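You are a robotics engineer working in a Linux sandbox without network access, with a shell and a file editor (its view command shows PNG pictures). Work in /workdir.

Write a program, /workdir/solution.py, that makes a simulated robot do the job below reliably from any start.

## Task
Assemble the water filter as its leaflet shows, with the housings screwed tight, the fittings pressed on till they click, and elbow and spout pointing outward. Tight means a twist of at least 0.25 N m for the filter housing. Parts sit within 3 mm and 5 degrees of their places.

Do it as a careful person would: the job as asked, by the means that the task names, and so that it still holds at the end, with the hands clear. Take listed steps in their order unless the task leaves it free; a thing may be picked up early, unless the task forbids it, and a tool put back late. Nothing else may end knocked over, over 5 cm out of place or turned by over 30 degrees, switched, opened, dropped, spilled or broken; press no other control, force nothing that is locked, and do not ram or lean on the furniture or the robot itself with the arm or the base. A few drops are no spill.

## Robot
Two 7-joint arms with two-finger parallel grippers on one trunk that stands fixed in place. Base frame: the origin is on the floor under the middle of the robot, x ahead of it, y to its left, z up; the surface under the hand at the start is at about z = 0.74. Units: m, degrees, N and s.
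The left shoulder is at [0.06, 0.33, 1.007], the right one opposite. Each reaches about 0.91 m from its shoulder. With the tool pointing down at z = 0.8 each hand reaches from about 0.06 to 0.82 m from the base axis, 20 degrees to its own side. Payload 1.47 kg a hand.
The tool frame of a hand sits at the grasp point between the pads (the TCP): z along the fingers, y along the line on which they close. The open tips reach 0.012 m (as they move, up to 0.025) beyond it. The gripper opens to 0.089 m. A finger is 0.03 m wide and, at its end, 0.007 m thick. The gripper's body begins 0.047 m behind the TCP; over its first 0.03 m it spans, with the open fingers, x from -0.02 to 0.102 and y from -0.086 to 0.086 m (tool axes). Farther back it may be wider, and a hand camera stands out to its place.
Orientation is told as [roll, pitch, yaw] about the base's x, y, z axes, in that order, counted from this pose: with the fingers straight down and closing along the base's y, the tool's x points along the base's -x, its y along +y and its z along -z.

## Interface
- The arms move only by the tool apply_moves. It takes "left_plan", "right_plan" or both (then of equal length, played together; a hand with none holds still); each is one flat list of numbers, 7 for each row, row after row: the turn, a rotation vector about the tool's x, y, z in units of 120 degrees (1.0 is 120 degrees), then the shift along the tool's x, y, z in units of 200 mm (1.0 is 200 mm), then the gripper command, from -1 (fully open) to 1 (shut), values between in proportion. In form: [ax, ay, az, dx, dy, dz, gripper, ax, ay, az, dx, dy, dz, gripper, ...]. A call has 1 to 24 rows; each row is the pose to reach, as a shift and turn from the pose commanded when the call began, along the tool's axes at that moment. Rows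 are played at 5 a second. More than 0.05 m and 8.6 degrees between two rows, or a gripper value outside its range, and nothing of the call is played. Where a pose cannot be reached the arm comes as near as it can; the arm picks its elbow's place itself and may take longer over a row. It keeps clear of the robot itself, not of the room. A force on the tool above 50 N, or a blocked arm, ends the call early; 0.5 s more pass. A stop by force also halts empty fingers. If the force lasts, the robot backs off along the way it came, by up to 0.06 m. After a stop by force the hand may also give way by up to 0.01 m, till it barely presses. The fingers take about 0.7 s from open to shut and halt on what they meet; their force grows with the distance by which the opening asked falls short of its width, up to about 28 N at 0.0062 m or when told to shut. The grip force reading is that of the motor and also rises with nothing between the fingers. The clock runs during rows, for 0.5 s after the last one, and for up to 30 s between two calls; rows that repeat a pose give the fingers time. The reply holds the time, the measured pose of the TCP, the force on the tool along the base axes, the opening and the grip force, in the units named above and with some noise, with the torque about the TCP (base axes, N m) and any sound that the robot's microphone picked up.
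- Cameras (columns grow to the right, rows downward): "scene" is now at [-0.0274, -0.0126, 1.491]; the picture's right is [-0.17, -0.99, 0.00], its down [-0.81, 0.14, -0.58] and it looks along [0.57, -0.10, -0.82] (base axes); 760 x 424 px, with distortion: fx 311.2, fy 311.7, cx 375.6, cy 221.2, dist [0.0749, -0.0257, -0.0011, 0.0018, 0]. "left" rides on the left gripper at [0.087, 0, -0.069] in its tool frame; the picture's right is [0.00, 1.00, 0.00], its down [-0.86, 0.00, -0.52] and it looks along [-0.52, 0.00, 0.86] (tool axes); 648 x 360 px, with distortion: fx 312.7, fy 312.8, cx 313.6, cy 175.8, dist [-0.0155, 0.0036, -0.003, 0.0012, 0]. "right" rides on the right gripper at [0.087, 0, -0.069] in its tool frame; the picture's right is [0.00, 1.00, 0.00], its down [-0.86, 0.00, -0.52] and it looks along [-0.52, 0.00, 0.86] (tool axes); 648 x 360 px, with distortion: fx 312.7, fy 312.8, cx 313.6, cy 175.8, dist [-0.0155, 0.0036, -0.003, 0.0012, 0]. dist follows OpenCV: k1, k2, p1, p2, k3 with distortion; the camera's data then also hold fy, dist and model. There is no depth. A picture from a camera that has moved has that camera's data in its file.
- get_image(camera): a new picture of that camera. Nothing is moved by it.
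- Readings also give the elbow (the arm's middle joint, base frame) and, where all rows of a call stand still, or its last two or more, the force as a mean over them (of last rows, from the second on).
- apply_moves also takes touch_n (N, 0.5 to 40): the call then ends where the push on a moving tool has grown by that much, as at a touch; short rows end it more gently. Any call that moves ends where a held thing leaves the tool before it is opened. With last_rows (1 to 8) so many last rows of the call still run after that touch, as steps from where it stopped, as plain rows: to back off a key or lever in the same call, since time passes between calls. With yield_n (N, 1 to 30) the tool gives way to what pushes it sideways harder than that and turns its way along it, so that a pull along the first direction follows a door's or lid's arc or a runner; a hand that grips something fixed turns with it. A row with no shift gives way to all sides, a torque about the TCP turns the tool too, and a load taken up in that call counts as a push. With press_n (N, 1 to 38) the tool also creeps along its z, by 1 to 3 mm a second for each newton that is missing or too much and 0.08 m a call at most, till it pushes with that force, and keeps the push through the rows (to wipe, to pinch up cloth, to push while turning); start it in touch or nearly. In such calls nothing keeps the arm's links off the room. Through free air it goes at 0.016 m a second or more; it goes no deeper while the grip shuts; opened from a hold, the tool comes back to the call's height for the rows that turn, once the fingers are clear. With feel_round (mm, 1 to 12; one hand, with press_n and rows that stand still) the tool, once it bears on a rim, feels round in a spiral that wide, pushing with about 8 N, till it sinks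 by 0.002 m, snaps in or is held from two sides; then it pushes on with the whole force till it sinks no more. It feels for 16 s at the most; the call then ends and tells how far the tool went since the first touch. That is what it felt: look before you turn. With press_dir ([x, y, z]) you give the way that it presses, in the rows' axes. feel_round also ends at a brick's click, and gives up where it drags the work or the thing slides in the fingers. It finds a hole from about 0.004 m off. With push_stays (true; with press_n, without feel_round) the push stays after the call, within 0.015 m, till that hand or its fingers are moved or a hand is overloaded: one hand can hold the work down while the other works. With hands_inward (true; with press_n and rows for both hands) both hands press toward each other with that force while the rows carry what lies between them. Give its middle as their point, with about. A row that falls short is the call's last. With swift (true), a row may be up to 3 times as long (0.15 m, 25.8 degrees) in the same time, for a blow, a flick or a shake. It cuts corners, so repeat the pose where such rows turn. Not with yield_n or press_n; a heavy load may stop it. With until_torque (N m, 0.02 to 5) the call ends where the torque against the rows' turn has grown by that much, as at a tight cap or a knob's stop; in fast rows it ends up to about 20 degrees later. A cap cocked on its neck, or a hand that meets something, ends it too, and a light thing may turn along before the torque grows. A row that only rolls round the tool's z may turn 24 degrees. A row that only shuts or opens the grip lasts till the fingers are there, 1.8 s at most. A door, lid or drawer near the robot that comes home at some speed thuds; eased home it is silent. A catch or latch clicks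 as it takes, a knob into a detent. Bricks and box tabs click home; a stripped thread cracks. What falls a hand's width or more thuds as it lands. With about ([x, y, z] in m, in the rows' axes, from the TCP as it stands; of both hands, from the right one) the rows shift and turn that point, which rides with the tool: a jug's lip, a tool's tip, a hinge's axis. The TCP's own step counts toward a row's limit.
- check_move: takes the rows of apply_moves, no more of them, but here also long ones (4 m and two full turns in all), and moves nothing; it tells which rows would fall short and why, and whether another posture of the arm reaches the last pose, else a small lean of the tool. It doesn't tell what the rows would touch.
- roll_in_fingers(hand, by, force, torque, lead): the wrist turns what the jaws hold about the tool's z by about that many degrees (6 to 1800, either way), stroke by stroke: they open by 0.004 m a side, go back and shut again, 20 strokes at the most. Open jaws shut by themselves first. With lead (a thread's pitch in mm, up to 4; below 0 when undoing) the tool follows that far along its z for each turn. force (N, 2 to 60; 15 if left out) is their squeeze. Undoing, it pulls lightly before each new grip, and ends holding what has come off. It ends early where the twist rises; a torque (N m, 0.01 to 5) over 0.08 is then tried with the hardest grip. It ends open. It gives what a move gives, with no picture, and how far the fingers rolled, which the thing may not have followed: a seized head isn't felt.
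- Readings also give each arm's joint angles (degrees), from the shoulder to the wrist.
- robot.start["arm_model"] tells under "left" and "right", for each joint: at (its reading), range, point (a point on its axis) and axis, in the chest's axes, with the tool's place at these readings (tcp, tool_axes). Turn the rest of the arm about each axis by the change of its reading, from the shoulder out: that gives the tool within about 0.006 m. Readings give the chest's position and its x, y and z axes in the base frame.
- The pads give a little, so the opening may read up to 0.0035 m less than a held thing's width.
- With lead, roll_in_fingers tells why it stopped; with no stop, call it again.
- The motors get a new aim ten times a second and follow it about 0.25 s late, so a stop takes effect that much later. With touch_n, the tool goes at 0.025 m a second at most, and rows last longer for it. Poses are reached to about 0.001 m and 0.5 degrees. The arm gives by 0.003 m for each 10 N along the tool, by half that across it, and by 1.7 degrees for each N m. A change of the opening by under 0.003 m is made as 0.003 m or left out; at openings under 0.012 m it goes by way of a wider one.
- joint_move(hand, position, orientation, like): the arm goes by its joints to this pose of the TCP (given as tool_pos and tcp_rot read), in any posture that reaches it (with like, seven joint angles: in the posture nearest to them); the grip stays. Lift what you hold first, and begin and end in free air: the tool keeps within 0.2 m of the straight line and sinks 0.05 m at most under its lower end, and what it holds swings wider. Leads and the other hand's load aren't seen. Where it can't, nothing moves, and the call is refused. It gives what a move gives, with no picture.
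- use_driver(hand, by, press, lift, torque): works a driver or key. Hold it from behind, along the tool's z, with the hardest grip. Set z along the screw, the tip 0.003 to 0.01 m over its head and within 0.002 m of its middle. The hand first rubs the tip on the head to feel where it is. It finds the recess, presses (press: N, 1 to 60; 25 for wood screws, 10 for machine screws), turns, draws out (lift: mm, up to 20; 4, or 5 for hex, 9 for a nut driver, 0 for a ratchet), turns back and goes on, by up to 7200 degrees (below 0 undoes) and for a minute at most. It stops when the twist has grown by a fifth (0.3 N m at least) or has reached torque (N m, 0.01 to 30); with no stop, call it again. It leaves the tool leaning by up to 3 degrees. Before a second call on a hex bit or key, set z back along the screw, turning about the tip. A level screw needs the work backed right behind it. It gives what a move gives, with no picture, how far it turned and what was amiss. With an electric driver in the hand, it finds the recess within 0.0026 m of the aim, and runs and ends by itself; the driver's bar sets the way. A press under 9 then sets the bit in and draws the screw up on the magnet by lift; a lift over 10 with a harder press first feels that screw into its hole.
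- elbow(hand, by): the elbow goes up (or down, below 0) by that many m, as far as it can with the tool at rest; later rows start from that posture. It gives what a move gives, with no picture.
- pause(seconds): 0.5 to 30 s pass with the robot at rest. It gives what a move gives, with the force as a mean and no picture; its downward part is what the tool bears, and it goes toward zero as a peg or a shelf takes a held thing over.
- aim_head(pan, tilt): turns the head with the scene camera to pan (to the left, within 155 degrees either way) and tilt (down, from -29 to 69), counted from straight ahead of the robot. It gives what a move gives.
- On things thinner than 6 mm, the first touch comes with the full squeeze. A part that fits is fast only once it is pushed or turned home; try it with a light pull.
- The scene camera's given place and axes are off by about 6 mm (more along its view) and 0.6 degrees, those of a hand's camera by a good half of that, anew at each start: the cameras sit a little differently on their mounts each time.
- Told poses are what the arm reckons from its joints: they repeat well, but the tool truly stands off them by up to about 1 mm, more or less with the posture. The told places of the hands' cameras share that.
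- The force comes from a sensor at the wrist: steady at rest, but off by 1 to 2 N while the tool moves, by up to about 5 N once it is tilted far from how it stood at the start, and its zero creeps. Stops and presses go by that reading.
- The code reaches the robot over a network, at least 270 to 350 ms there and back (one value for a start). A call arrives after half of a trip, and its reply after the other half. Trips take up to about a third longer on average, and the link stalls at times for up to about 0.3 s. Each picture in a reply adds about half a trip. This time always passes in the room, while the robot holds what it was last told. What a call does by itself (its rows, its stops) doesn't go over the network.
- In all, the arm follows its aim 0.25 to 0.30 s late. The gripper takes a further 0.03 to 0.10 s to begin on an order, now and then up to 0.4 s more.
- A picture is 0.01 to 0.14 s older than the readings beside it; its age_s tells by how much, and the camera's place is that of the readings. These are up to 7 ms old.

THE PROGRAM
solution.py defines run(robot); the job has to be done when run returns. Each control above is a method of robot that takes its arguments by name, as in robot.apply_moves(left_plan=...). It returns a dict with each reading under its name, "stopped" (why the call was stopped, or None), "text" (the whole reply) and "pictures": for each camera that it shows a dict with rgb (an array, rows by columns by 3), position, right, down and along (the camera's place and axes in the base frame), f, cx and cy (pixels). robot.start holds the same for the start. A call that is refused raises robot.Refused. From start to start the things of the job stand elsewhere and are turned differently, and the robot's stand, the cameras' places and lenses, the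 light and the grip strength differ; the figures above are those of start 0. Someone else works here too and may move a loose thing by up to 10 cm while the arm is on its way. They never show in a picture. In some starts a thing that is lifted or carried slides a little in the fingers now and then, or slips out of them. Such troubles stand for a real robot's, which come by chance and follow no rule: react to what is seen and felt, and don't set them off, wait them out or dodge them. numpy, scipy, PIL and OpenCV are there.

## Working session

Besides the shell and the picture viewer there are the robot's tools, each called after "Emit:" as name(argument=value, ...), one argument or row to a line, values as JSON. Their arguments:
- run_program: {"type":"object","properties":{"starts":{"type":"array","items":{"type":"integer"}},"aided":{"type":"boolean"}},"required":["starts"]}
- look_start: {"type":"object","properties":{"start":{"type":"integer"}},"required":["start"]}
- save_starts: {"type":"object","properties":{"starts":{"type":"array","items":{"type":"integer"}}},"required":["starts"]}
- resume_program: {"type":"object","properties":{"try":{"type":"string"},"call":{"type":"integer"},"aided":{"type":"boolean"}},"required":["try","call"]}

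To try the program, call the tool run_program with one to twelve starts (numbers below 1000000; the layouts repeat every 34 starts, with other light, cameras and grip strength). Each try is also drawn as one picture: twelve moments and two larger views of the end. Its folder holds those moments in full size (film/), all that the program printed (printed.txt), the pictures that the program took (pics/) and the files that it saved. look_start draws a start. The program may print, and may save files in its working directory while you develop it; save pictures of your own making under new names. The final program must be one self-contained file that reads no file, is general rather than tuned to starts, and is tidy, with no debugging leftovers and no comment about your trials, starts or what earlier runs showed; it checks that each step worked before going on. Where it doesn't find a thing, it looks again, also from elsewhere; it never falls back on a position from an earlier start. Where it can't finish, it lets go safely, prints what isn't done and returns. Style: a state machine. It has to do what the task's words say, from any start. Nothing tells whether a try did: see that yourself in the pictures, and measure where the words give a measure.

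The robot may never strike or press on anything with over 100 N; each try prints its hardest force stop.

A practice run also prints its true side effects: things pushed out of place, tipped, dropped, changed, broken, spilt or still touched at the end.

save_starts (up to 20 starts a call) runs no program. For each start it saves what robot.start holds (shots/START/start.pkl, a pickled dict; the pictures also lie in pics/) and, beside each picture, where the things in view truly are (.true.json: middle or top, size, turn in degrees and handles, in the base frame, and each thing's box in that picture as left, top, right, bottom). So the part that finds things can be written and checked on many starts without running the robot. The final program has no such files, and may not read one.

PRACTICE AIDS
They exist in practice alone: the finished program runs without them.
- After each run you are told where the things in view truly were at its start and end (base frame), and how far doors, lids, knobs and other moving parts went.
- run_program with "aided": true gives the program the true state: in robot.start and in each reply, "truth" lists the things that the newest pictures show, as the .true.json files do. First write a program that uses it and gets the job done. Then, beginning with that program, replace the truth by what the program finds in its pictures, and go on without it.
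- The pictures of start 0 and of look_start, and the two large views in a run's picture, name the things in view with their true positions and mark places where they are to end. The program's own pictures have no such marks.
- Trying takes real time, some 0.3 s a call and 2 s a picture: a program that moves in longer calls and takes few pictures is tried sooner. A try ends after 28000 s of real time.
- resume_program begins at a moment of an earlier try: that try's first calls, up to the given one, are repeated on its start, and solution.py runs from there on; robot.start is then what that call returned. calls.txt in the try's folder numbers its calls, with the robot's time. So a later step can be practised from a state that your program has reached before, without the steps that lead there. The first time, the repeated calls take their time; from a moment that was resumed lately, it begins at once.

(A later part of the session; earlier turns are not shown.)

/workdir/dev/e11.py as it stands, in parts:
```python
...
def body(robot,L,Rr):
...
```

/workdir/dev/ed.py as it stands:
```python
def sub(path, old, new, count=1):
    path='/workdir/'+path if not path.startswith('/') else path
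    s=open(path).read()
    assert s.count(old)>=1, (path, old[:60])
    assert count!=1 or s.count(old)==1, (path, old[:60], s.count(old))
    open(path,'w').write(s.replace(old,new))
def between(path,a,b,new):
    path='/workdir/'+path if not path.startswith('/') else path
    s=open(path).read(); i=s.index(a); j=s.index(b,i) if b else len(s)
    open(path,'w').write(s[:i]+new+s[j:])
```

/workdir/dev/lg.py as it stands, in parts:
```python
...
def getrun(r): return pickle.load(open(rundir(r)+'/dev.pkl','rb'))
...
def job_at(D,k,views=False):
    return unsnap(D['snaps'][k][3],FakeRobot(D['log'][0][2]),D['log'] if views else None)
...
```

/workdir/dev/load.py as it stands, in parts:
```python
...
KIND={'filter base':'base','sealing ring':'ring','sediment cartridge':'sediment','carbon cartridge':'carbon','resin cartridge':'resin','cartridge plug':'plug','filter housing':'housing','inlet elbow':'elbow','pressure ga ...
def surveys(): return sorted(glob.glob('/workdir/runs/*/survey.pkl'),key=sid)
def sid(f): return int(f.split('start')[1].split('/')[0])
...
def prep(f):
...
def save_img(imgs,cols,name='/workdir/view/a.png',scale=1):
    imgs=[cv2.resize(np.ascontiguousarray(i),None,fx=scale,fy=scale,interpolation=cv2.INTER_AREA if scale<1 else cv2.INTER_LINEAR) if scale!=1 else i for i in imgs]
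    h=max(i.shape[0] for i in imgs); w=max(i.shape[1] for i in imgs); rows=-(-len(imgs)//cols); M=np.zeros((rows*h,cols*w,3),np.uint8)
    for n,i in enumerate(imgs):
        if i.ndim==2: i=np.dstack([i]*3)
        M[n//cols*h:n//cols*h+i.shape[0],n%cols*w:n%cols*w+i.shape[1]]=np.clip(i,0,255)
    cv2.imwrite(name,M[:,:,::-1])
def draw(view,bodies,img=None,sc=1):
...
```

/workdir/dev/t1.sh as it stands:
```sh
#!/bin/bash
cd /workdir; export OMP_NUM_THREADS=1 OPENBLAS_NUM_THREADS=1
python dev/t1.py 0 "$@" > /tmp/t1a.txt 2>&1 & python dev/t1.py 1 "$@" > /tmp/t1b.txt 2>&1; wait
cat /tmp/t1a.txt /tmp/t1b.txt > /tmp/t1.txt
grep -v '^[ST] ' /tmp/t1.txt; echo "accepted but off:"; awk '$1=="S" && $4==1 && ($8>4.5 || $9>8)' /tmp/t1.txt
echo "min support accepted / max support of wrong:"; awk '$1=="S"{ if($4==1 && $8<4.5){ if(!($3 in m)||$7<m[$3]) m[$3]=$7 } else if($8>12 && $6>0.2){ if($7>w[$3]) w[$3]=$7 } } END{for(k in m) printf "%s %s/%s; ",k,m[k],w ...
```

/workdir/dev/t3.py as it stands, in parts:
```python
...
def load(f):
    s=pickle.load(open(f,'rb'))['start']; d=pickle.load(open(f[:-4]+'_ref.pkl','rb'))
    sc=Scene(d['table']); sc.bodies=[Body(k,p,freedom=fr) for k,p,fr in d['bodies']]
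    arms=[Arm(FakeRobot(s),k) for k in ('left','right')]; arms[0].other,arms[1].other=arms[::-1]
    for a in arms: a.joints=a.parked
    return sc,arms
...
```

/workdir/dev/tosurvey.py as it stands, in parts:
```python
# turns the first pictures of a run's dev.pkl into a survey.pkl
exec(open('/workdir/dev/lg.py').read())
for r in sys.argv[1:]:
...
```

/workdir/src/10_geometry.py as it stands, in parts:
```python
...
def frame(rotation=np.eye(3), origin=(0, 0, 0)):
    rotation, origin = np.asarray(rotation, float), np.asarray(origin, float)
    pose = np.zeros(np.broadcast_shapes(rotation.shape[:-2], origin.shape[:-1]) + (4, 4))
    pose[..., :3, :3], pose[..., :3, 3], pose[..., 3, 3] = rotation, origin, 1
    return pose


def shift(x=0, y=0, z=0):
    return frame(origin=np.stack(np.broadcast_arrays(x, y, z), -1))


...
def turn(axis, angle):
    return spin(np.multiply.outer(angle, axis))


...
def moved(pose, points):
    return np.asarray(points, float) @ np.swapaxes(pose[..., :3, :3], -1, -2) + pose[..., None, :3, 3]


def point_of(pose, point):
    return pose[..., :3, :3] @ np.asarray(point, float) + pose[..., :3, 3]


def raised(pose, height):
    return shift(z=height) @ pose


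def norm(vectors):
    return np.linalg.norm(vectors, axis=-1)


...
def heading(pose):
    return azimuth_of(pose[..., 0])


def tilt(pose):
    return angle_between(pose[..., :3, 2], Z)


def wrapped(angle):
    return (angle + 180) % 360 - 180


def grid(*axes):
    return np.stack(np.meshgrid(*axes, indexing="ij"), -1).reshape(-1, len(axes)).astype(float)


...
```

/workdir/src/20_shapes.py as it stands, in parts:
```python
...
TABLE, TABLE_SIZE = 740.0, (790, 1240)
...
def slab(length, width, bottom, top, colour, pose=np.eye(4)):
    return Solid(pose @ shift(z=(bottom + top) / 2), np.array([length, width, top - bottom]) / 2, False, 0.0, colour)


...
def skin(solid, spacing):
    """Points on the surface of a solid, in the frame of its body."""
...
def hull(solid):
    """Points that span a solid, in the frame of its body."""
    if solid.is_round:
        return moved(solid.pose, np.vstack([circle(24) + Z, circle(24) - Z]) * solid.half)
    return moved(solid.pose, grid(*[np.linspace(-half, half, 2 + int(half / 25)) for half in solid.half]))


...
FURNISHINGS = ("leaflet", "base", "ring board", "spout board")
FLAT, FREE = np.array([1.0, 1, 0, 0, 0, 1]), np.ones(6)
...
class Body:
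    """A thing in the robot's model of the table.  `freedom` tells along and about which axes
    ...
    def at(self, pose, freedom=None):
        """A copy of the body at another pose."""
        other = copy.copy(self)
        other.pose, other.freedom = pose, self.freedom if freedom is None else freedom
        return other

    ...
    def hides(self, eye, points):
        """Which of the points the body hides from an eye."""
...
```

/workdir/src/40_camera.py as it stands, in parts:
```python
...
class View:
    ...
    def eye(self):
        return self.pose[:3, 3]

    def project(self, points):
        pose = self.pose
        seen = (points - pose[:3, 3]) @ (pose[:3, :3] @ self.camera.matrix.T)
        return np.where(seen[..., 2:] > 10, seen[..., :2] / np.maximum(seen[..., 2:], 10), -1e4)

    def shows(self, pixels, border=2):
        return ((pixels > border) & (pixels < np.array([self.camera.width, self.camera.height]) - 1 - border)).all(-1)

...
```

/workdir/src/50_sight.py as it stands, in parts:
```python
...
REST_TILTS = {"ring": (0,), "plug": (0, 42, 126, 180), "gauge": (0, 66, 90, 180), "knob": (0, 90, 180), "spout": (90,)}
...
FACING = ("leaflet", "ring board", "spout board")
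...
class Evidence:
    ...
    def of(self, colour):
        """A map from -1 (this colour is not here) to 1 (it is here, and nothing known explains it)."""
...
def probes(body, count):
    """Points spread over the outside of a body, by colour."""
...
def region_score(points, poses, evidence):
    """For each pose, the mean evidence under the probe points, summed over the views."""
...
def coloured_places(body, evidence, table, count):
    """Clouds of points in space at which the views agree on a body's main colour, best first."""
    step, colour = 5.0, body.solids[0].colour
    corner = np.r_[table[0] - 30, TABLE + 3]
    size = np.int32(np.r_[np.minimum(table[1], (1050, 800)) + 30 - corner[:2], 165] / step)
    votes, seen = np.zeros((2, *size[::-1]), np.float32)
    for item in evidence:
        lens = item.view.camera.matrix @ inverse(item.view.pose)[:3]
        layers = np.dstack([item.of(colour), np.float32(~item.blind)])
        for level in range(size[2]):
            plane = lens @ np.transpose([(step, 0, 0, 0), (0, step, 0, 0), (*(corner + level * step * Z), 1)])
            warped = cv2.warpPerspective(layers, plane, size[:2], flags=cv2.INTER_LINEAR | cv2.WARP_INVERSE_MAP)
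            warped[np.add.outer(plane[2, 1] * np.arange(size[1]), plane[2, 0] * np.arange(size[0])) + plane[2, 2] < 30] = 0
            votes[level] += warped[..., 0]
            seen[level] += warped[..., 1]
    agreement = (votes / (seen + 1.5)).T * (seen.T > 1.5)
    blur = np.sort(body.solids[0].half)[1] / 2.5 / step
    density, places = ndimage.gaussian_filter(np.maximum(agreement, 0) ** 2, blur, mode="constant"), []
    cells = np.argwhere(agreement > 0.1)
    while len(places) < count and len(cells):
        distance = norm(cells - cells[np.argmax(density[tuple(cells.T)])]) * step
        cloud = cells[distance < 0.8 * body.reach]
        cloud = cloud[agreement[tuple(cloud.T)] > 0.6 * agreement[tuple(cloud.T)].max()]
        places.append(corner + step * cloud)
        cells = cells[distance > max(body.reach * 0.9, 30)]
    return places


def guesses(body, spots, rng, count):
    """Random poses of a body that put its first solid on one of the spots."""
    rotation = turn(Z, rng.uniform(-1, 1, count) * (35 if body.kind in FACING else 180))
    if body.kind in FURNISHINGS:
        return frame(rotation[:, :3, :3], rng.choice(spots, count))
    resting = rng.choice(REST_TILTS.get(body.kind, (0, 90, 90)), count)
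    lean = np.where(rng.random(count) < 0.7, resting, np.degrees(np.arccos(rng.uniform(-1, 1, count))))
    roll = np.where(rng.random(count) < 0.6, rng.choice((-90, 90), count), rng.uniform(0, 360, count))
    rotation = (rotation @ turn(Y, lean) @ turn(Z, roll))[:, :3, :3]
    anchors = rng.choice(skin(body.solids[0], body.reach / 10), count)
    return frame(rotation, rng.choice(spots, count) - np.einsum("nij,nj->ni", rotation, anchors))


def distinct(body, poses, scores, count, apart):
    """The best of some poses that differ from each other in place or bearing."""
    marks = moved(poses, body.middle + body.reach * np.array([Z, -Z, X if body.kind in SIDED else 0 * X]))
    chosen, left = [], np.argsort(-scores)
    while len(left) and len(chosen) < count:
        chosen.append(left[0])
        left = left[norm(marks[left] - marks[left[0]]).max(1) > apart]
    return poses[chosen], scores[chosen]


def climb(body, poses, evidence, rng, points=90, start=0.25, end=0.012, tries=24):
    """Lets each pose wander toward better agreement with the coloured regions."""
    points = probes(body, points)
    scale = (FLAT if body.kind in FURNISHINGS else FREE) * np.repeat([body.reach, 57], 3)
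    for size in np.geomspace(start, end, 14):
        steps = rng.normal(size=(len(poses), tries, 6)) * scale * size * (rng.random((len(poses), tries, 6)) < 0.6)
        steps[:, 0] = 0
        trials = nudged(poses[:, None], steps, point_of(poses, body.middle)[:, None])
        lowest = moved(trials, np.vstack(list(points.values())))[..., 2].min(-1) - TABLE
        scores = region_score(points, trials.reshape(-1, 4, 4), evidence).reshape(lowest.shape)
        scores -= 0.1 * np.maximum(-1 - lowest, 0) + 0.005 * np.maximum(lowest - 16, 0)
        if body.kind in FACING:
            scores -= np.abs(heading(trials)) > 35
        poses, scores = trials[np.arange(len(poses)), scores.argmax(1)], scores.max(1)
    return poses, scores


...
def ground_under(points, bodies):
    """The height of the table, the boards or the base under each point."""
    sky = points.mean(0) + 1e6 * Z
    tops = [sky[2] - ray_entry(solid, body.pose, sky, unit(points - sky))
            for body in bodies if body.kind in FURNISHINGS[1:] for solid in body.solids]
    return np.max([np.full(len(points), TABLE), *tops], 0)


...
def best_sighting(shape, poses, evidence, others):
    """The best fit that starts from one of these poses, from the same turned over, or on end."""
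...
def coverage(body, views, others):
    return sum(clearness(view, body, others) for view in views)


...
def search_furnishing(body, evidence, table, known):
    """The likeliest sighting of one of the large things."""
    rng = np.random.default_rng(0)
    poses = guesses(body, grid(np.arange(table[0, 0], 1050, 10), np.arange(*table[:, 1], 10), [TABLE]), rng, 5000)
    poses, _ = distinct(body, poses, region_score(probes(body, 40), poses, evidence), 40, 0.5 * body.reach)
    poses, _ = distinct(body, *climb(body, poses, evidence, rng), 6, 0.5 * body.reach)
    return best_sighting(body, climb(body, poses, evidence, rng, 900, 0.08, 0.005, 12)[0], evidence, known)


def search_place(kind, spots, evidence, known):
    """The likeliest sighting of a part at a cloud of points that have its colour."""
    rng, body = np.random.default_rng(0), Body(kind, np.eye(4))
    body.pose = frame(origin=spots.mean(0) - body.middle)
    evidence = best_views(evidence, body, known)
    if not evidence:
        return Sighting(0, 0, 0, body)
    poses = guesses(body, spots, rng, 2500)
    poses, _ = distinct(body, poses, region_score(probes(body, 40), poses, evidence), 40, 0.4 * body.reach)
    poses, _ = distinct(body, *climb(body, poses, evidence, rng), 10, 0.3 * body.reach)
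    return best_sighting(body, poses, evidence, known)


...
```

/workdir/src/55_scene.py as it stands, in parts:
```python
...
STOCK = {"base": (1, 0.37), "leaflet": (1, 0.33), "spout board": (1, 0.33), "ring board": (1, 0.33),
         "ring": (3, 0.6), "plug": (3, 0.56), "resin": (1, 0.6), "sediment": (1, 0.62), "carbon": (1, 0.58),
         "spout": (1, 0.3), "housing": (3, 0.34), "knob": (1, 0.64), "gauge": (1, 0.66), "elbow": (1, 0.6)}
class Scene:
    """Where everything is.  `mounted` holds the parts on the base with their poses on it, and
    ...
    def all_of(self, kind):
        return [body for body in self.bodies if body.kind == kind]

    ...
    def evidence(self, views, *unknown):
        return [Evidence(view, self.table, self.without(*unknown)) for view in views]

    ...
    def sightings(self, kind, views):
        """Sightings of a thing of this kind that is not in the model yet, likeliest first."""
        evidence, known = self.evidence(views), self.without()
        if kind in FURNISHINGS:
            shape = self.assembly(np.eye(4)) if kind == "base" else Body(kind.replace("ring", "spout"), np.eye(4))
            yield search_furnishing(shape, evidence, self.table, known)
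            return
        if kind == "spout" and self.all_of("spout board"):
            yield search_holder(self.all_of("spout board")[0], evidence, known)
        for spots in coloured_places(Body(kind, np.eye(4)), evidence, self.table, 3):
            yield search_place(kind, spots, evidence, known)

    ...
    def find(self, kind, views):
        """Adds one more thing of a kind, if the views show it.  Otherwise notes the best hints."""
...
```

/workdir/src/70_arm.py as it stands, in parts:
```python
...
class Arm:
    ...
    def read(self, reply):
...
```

View /workdir/view/a.png

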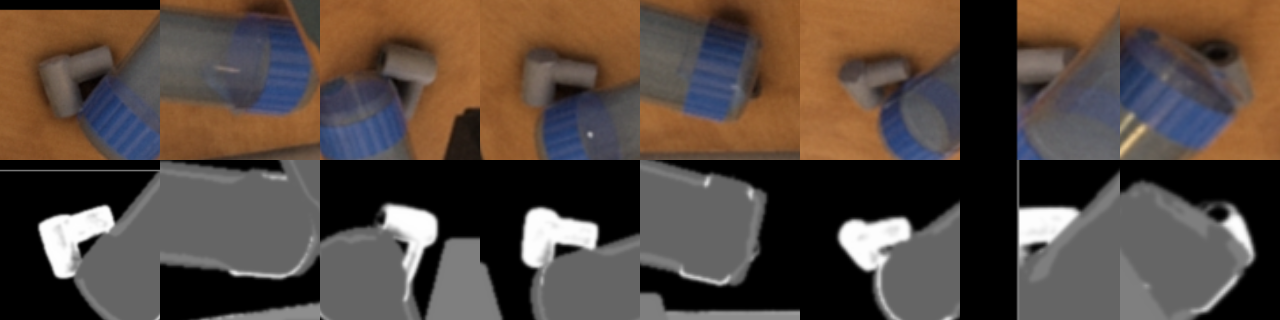

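```bash
cd /workdir; export OMP_NUM_THREADS=1 OPENBLAS_NUM_THREADS=1; python - <<'E'
exec(open('dev/ed.py').read())
p='src/50_sight.py'
sub(p,'''        layers = np.dstack([item.of(colour), np.float32(~item.blind)])
''','''        weight = np.float32(~item.blind * np.where(item.cover, 0.35, 1))
        layers = np.dstack([item.of(colour) * weight, weight])
''')
sub(p,'''    agreement = (votes / (seen + 1.5)).T * (seen.T > 1.5)
''','''    agreement = (votes / (seen + 1.5)).T
''')
between(p,'def guesses(','def distinct(','''def guesses(body, spots, rng, count, known):
    """Random poses of a body that put its first solid on one of the spots.  If the body is only
    free to lie flat, they are poses in which it can rest on the ground there."""
    rotation = turn(Z, rng.uniform(-1, 1, count) * (35 if body.kind in FACING else 180))
    if body.kind in FURNISHINGS:
        return frame(rotation[:, :3, :3], rng.choice(spots, count))
    askew = rng.random((2, count)) < 0.5 * body.freedom[2]
    lean = np.where(askew[0], np.degrees(np.arccos(rng.uniform(-1, 1, count))), rng.choice(REST_TILTS.get(body.kind, (0, 90, 90)), count))
    roll = np.where(askew[1], rng.uniform(0, 360, count), rng.choice((-90, 90), count))
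    rotation = (rotation @ turn(Y, lean) @ turn(Z, roll))[:, :3, :3]
    anchors = rng.choice(skin(body.solids[0], body.reach / 10), count)
    poses = frame(rotation, rng.choice(spots, count) - np.einsum("nij,nj->ni", rotation, anchors))
    if body.freedom[2]:
        return poses
    lowest = moved(poses, np.vstack([hull(solid) for solid in body.solids]))[..., 2].min(1)
    return raised(poses, ground_under(point_of(poses, body.middle), known) - lowest)


''')
sub(p,'''    scale = (FLAT if body.kind in FURNISHINGS else FREE) * np.repeat([body.reach, 57], 3)''','''    scale = body.freedom * np.repeat([body.reach, 57], 3)''')
sub(p,'''np.arange(*table[:, 1], 10), [TABLE]), rng, 5000)''','''np.arange(*table[:, 1], 10), [TABLE]), rng, 5000, known)''')
sub(p,'''    poses = guesses(body, spots, rng, 2500)
    poses, _ = distinct(body, poses, region_score(probes(body, 40), poses, evidence), 40, 0.4 * body.reach)
    poses, _ = distinct(body, *climb(body, poses, evidence, rng), 10, 0.3 * body.reach)
    return best_sighting(body, poses, evidence, known)
''','''    starts = []
    for shape, count in ((body.at(body.pose, FLAT), 5), (body, 7)):
        poses = guesses(shape, spots, rng, 1800, known)
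        poses, _ = distinct(shape, poses, region_score(probes(shape, 40), poses, evidence), 4 * count, 0.4 * body.reach)
        starts += list(distinct(shape, *climb(shape, poses, evidence, rng), count, 0.3 * body.reach)[0])
    return best_sighting(body, starts, evidence, known)
''')
sub('src/55_scene.py','evidence, self.table, 3):','evidence, self.table, 5):')
E
cat > dev/t4.py <<'E'
# one kind at a time, with all else known: t4.py 0|1 kinds [starts]
exec(open('/workdir/dev/load.py').read())
for f in [f for f in surveys() if len(sys.argv)<4 or str(sid(f)) in sys.argv[3:]][int(sys.argv[1])::2]:
    s,cams,views=prep(f); F=pickle.load(open(f[:-4]+'_found.pkl','rb'))
    for kind in sys.argv[2].split(','):
        sc=Scene(F['table']); order=list(STOCK)
        sc.bodies=[Body(k,p,freedom=fr) for k,p,fr in F['bodies'] if k!=kind and (k!='elbow')]
        T=[t for t in s['truth'] if KIND.get(t['name'])==kind]
        if not T: continue
        t=T[0]; c=1000*np.array(t['centre']); t0=time.time(); out=[]
        for n,o in enumerate(sc.sightings(kind,views)):
            b=o.body; d=norm(b.centre-c)
            out.append(('[%d m%.2f s%.2f cov%.1f d%.1f t%.0f/%d'%(n,o.match,o.support,coverage(b,views,sc.bodies),d,tilt(b.pose),t['tilt'])+(' y%.0f]'%wrapped(heading(b.pose)-t['yaw']) if kind=='elbow' else ']')) if d<40 else 'x%.2f/%.2f'%(o.match,o.support))
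            if d<40: break
        print(sid(f),kind,*out,'%.0fs'%(time.time()-t0),flush=True)
E
cat > dev/t4.sh <<'E'
#!/bin/bash
cd /workdir; export OMP_NUM_THREADS=1 OPENBLAS_NUM_THREADS=1
python dev/t4.py 0 "$@" > /tmp/t4a.txt 2>&1 & python dev/t4.py 1 "$@" > /tmp/t4b.txt 2>&1; wait
cat /tmp/t4a.txt /tmp/t4b.txt | sort -k2,2 -k1,1n
E
chmod +x dev/t4.sh; dev/t4.sh elbow,gauge
```

```text
34 elbow [0 m0.59 s0.81 cov3.1 d1.6 t89/90 y-180] 2s
35 elbow [0 m0.61 s0.73 cov3.1 d0.9 t88/90 y-179] 1s
36 elbow [0 m0.62 s0.76 cov3.0 d1.6 t89/90 y-178] 1s
37 elbow [0 m0.45 s0.79 cov2.5 d2.8 t89/90 y-179] 1s
38 elbow x0.31/0.40 [1 m0.66 s0.70 cov1.0 d0.5 t95/90 y-178] 2s
39 elbow [0 m0.64 s0.75 cov4.9 d1.0 t90/90 y-179] 2s
40 elbow [0 m0.73 s0.79 cov6.6 d0.9 t70/68 y180] 1s
41 elbow [0 m0.58 s0.79 cov4.4 d1.6 t87/90 y-179] 2s
42 elbow [0 m0.64 s0.70 cov4.9 d0.7 t91/90 y180] 2s
43 elbow [0 m0.63 s0.72 cov3.3 d1.1 t92/90 y179] 1s
44 elbow [0 m0.68 s0.76 cov2.0 d1.2 t89/90 y-179] 1s
45 elbow [0 m0.60 s0.78 cov2.0 d2.2 t92/90 y180] 2s
46 elbow [0 m0.71 s0.79 cov5.3 d0.4 t91/90 y180] 1s
47 elbow [0 m0.66 s0.78 cov3.8 d1.0 t93/90 y180] 2s
48 elbow [0 m0.76 s0.72 cov2.8 d1.5 t92/90 y178] 1s
49 elbow [0 m0.29 s0.80 cov2.2 d2.4 t87/90 y-179] 2s
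50 elbow [0 m0.48 s0.80 cov5.6 d1.1 t90/90 y-179] 2s
51 elbow [0 m0.66 s0.77 cov6.0 d0.7 t89/90 y-180] 2s
52 elbow [0 m0.45 s0.87 cov5.7 d1.9 t89/90 y-180] 2s
53 elbow [0 m0.66 s0.82 cov7.1 d1.6 t89/90 y-180] 2s
54 elbow [0 m0.56 s0.82 cov2.4 d1.8 t92/90 y180] 2s
55 elbow [0 m0.61 s0.79 cov2.9 d1.2 t89/90 y-179] 2s
56 elbow [0 m0.57 s0.73 cov4.3 d1.0 t92/90 y-179] 2s
57 elbow [0 m0.66 s0.80 cov2.7 d1.0 t91/90 y180] 1s
58 elbow [0 m0.34 s0.83 cov0.8 d2.2 t90/90 y-179] 1s
60 elbow [0 m0.61 s0.77 cov2.7 d0.2 t90/90 y-178] 2s
61 elbow [0 m0.54 s0.74 cov3.8 d1.4 t93/90 y180] 2s
62 elbow x0.61/0.38 [1 m0.57 s0.79 cov1.5 d2.4 t90/90 y-179] 2s
63 elbow [0 m0.60 s0.77 cov5.3 d1.2 t90/90 y-179] 2s
64 elbow [0 m0.59 s0.85 cov3.9 d1.9 t90/90 y-179] 2s
65 elbow [0 m0.64 s0.64 cov3.0 d0.8 t87/90 y179] 1s
66 elbow x0.30/0.36 x0.38/0.37 x0.55/0.26 x0.31/0.36 x0.32/0.34 4s
67 elbow [0 m0.63 s0.83 cov5.4 d0.3 t90/90 y180] 2s
69 elbow [0 m0.43 s0.64 cov2.8 d1.8 t89/90 y-180] 1s
34 gauge [0 m0.59 s0.90 cov3.3 d1.3 t0/0] 2s
35 gauge [0 m0.70 s0.90 cov5.8 d0.4 t0/0] 2s
36 gauge [0 m0.75 s0.93 cov5.9 d0.8 t0/0] 2s
37 gauge [0 m0.49 s0.83 cov4.6 d0.3 t0/0] 2s
38 gauge [0 m0.69 s0.89 cov5.8 d0.3 t0/0] 2s
39 gauge [0 m0.50 s0.84 cov2.8 d1.0 t0/0] 1s
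40 gauge [0 m0.64 s0.87 cov5.2 d0.5 t0/0] 2s
41 gauge [0 m0.74 s0.85 cov5.8 d1.1 t0/0] 2s
42 gauge [0 m0.71 s0.91 cov6.2 d0.7 t0/0] 2s
43 gauge [0 m0.67 s0.89 cov6.3 d0.9 t0/0] 2s
44 gauge [0 m0.71 s0.88 cov5.5 d0.4 t0/0] 2s
45 gauge [0 m0.56 s0.83 cov3.2 d0.8 t0/0] 2s
46 gauge [0 m0.73 s0.88 cov6.9 d0.8 t0/0] 2s
47 gauge [0 m0.67 s0.88 cov5.0 d0.9 t0/0] 2s
48 gauge [0 m0.72 s0.88 cov6.2 d0.8 t0/0] 2s
49 gauge [0 m0.67 s0.83 cov4.9 d2.1 t0/0] 2s
50 gauge [0 m0.67 s0.90 cov5.6 d0.7 t0/0] 2s
51 gauge [0 m0.74 s0.90 cov7.4 d0.5 t0/0] 2s
52 gauge [0 m0.59 s0.87 cov4.9 d1.5 t0/0] 2s
53 gauge [0 m0.72 s0.87 cov6.8 d0.4 t0/0] 2s
54 gauge [0 m0.66 s0.88 cov5.1 d1.3 t0/0] 2s
55 gauge [0 m0.72 s0.93 cov6.2 d0.7 t0/0] 2s
56 gauge [0 m0.71 s0.88 cov6.1 d1.2 t0/0] 2s
57 gauge [0 m0.69 s0.86 cov5.9 d0.9 t0/0] 2s
58 gauge [0 m0.69 s0.89 cov5.3 d0.3 t0/0] 2s
59 gauge [0 m0.53 s0.86 cov4.2 d1.1 t0/0] 2s
60 gauge [0 m0.67 s0.84 cov5.6 d0.4 t0/0] 2s
61 gauge [0 m0.68 s0.89 cov7.1 d0.6 t0/0] 2s
62 gauge [0 m0.66 s0.87 cov5.5 d0.6 t0/0] 2s
63 gauge [0 m0.61 s0.86 cov5.8 d0.8 t0/0] 2s
64 gauge [0 m0.56 s0.92 cov5.3 d0.7 t0/0] 2s
65 gauge [0 m0.60 s0.88 cov5.3 d0.3 t0/0] 2s
66 gauge [0 m0.48 s0.88 cov3.2 d0.2 t0/0] 2s
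67 gauge [0 m0.70 s0.81 cov7.1 d0.7 t0/0] 2s
69 gauge [0 m0.69 s0.90 cov5.2 d0.6 t0/0] 2s
```

```bash
cd /workdir; export OMP_NUM_THREADS=1; cat > /tmp/e1.py <<'E'
exec(open('/workdir/dev/lg.py').read())
D=getrun('022_start66'); job=job_at(D,25,True); sc=job.scene
print(sc.find('elbow',job.views), sc.bodies[-1].kind, sc.bodies[-1].centre, sc.hints['elbow'])
for k in (3,5):
    job=job_at(D,k,True); sc=job.scene; print(sc.find('elbow',job.views),np.array(sc.hints['elbow']).astype(int).tolist())
E
python /tmp/e1.py; cat dev/t3.py; (dev/t1.sh > /tmp/t1out.txt 2>&1 &)
```

```text
False gauge [ 663.  -390.   765.2] [array([827.4,  94.9, 752.2]), array([833.9,  94.7, 752.3]), array([826.1,  94.1, 751.8]), array([829.2, 122.6, 763.3]), array([ 842.2, -305.4,  755.8])]
False [[850, 116, 774], [880, 100, 750], [875, 100, 748], [880, 100, 750], [877, 100, 750]]
False [[914, -289, 751], [880, 100, 750], [876, 100, 748], [877, -295, 762], [886, -307, 771]]
# offline feasibility on the surveyed layouts
exec(open('/workdir/dev/load.py').read())
class FakeRobot:
    def __init__(s,start): s.start=start
def load(f):
    s=pickle.load(open(f,'rb'))['start']; d=pickle.load(open(f[:-4]+'_ref.pkl','rb'))
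    sc=Scene(d['table']); sc.bodies=[Body(k,p,freedom=fr) for k,p,fr in d['bodies']]
    arms=[Arm(FakeRobot(s),k) for k in ('left','right')]; arms[0].other,arms[1].other=arms[::-1]
    for a in arms: a.joints=a.parked
    return sc,arms
def diag(sc,arms,F,st):
    seat=F.seat(st); print('  DIAG',st.kind,'seat',seat[:3,3],[int(span(a,seat[:3,3])) for a in arms])
    G=grasps_of(st.kind)
    for a in arms:
        P=Planner(sc,a); d={}
        for g in G[::2][::max(1,len(G)//300)]:
            m=P.best_place(None,g,F.seat_goals(st),a.joints)
            if np.isfinite(m.cost): k=(int(g.width),int(round(180-tilt(m.tool)))); d[k]=min(d.get(k,99),float(round(m.cost,1)))
        print('     place',a.side,d)
    for b in sc.loose():
      if b.kind==st.kind:
        print('    body',b.centre,'tilt %.0f'%tilt(b.pose),'covered',F.is_covered(b),[int(span(a,b.centre)) for a in arms],'near',[(o.kind,int(o.gap(b.centre))) for o in sc.bodies if o is not b and o.gap(b.centre)<70])
        sp=np.eye(4)[None] if b.kind in SIDED else turn(Z,np.degrees(np.arctan2(b.pose[2,1],b.pose[2,0]))+np.arange(0,360,30))
        GG=G[::max(1,len(G)//400)|1]; T=(b.pose@sp)[None]@np.array([g.tool for g in GG])[:,None]; I=np.argwhere((T[...,2,2]<-0.4)&(np.abs(T[...,2,1])<0.55))
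        for a in arms:
            c,j=Planner(sc,a).rate_picks(b,T[I[:,0],I[:,1]],np.array([GG[i].width for i in I[:,0]]),np.array([GG[i].opening for i in I[:,0]])); d={}
            for (i,_),cc in zip(I,c):
                if np.isfinite(cc): k=(int(GG[i].width),int(round(180-tilt(GG[i].tool)))); d[k]=min(d.get(k,99),float(round(cc,1)))
            print('      pick',a.side,d)
def dry(sc,arms):
    F=Foreman(sc,arms); out=[]; todo=list(STEPS)
    def go(a,q,load=None):
        if np.abs(a.other.joints-a.other.parked).max()>25 and q is not a.parked: go(a.other,a.other.parked)
        sp=hand_balls(40) if load is None else np.vstack([hand_balls(40),load])
        for room in (35,20,8):
            r=Planner(sc,a).route(q,sp,room,load is not None)
            if r is not None: break
        if r is None: out.append('NOROUTE'); pickle.dump((sc.table,[(b.kind,b.pose) for b in sc.without()],a.side,a.joints,q,sp,load is not None),open('/tmp/noroute%d.pkl'%np.random.randint(1000),'wb'))
        elif room<35: out.append('room%d'%room)
        elif len(r)>1: out.append('+'*(len(r)-1))
        a.joints=q
    while todo:
        t=time.time()
        st=max([s for s in todo if s.stage==todo[0].stage],key=lambda s:min(span(a,F.seat(s)[:3,3]) for a in arms))
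        k=F.task_for(st)
        if not k:
            if os.environ.get('DIAG'): diag(sc,arms,F,st)
            out.append(st.kind[:4]+':XXX'); todo.remove(st); b=[b for b in sc.loose() if b.kind==st.kind][0]; sc.mount(b,st.seat); continue
        p=k.plan; txt='%s%s:%s%.1f/%d/%d'%('' if k.step else '>>',k.body.kind[:4],k.arm.side[0],p.cost,180-tilt(p.pick.tool),180-tilt(p.place.tool))
        dt=time.time()-t
        go(k.arm,p.pick.joints); k.arm.joints=k.arm.chain.descend(raised(p.pick.tool,LIFT)[None],p.pick.joints)[0][0]
        sc.held=k.body; go(k.arm,p.place.joints,load_balls(k.body.kind,inverse(p.grasp.tool))); sc.held=None
        k.arm.joints=k.arm.chain.descend(backed(p.place.tool,HOVER)[None],p.place.joints)[0][0]
        k.body.pose=k.goal
        if k.step:
            sc.mount(k.body,st.seat); todo.remove(st)
            if st.kind=='housing':
                s=min((Planner(sc,a).best_strokes(k.body) for a in arms),key=lambda s:s.cost)
                txt+='[%.1f/%d/%d]'%(s.cost,180-tilt(s.tool),s.angle) if s.angle else '[XXX]'
        else: txt+='^%d'%tilt(k.goal)
        out.append(txt+('(%.0fs)'%dt if dt>4 else ''))
    return out
if __name__=='__main__' and sys.argv[0].endswith('t3.py'):
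  for f in surveys()[int(sys.argv[1])::2]:
    if len(sys.argv)>2 and str(sid(f)) not in sys.argv[2:]: continue
    sc,arms=load(f); t0=time.time()
    print(sid(f),' '.join(dry(sc,arms)),'%.0fs'%(time.time()-t0),flush=True)
```

```bash
cd /workdir; export OMP_NUM_THREADS=1; cat > /tmp/e1.py <<'E'
exec(open('/workdir/dev/lg.py').read())
D=getrun('022_start66'); job=job_at(D,25,True); sc=job.scene; ev=sc.evidence(job.views)
c=np.array([827,95,752.]); order=sorted(range(len(ev)),key=lambda i:norm(ev[i].view.eye-c))
ims=[]
for i in [i for i in order if ev[i].view.shows(ev[i].view.project(c[None])[0],20)][:6:2]:
    ims+=[draw(ev[i].view,sc.all_of('leaflet')),(ev[i].of('grey')+1)*127]
save_img(ims,2)
print([ (p.mean(0).astype(int).tolist(),len(p)) for p in coloured_places(Body('elbow',np.eye(4)),ev,sc.table,14)])
E
python /tmp/e1.py
```

```text
[([798, 137, 779], 201), ([835, 90, 754], 278), ([839, -303, 763], 270), ([830, 131, 776], 133), ([801, 108, 758], 91), ([797, 238, 874], 215), ([805, -305, 773], 95), ([871, -290, 751], 130), ([856, 119, 761], 64), ([546, -625, 753], 100), ([795, 267, 898], 74), ([901, -297, 751], 99), ([831, 99, 790], 76), ([806, 124, 804], 9)]
```

View /workdir/view/a.png

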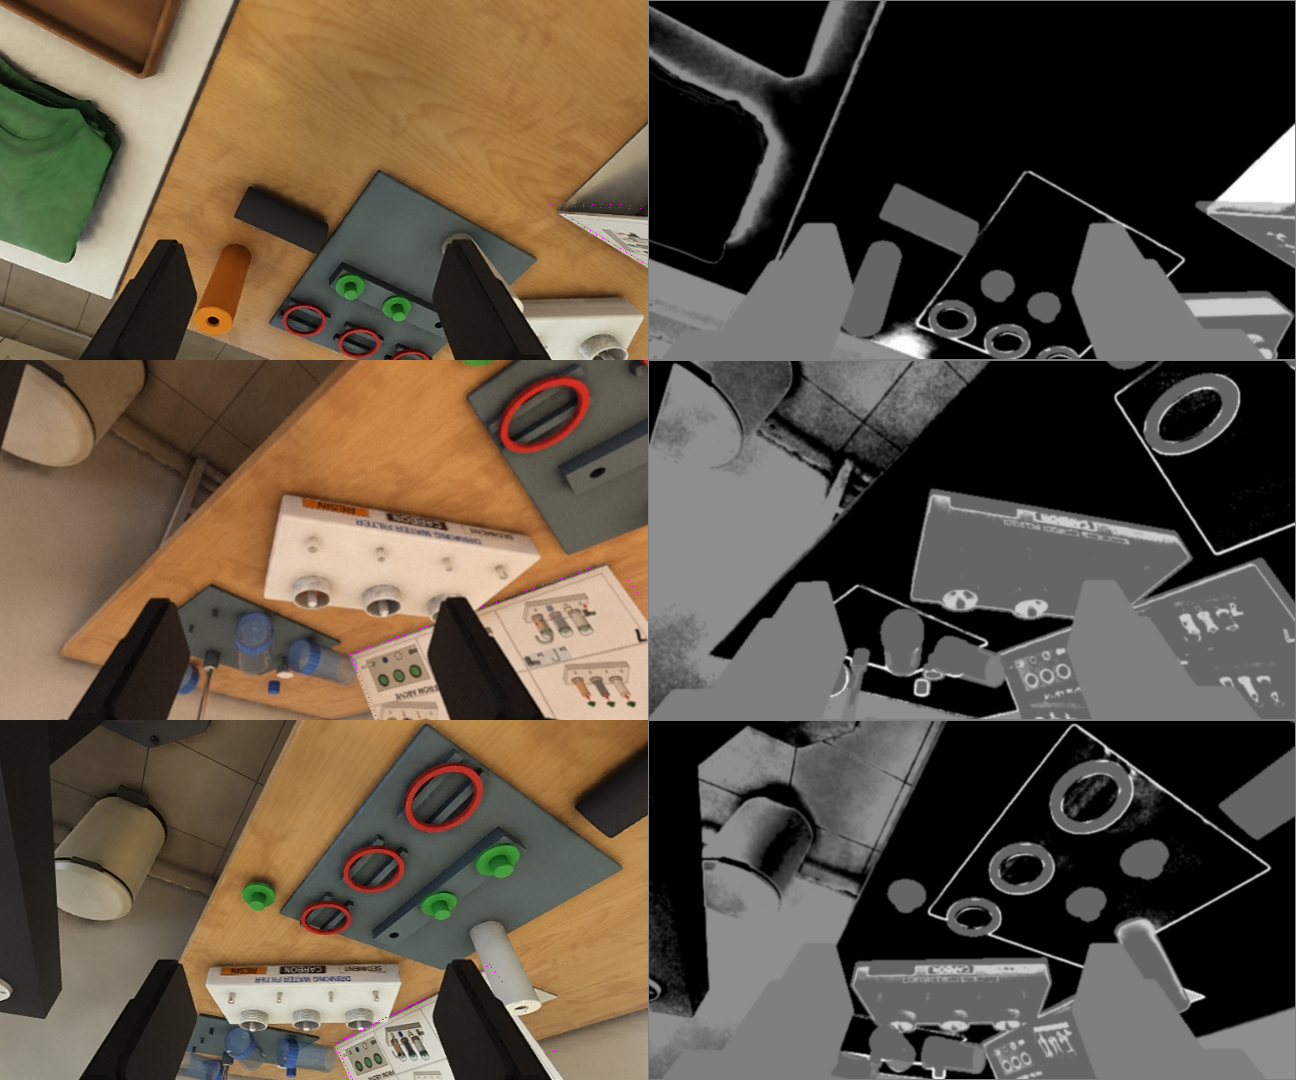

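```bash
cd /workdir; export OMP_NUM_THREADS=1; cat > /tmp/e1.py <<'E'
exec(open('/workdir/dev/lg.py').read())
ims=[]
for r,k in (('022_start66',25),('022_start64',5),('021_start51',5)):
    D=getrun(r); job=job_at(D,k,True); sc=job.scene; L=sc.all_of('leaflet')[0]
    test=Body('x',L.pose,[slab(3,430,0,318,'paper',turn(Y,31.5)),slab(166,430,0,2,'paper',shift(83))])
    def sc_(v):
        P=moved(L.pose,grid([60,150,250],[-205,205],[0])); return (v.shows(v.project(P))&~L.hides(v.eye,P)&~v.fingers.hides(v.eye,P)).sum()
    for v in sorted(job.views,key=sc_)[-2:]: ims.append(draw(v,[test]))
save_img(ims,2)
E
python /tmp/e1.py
```

```text
(no output)
```

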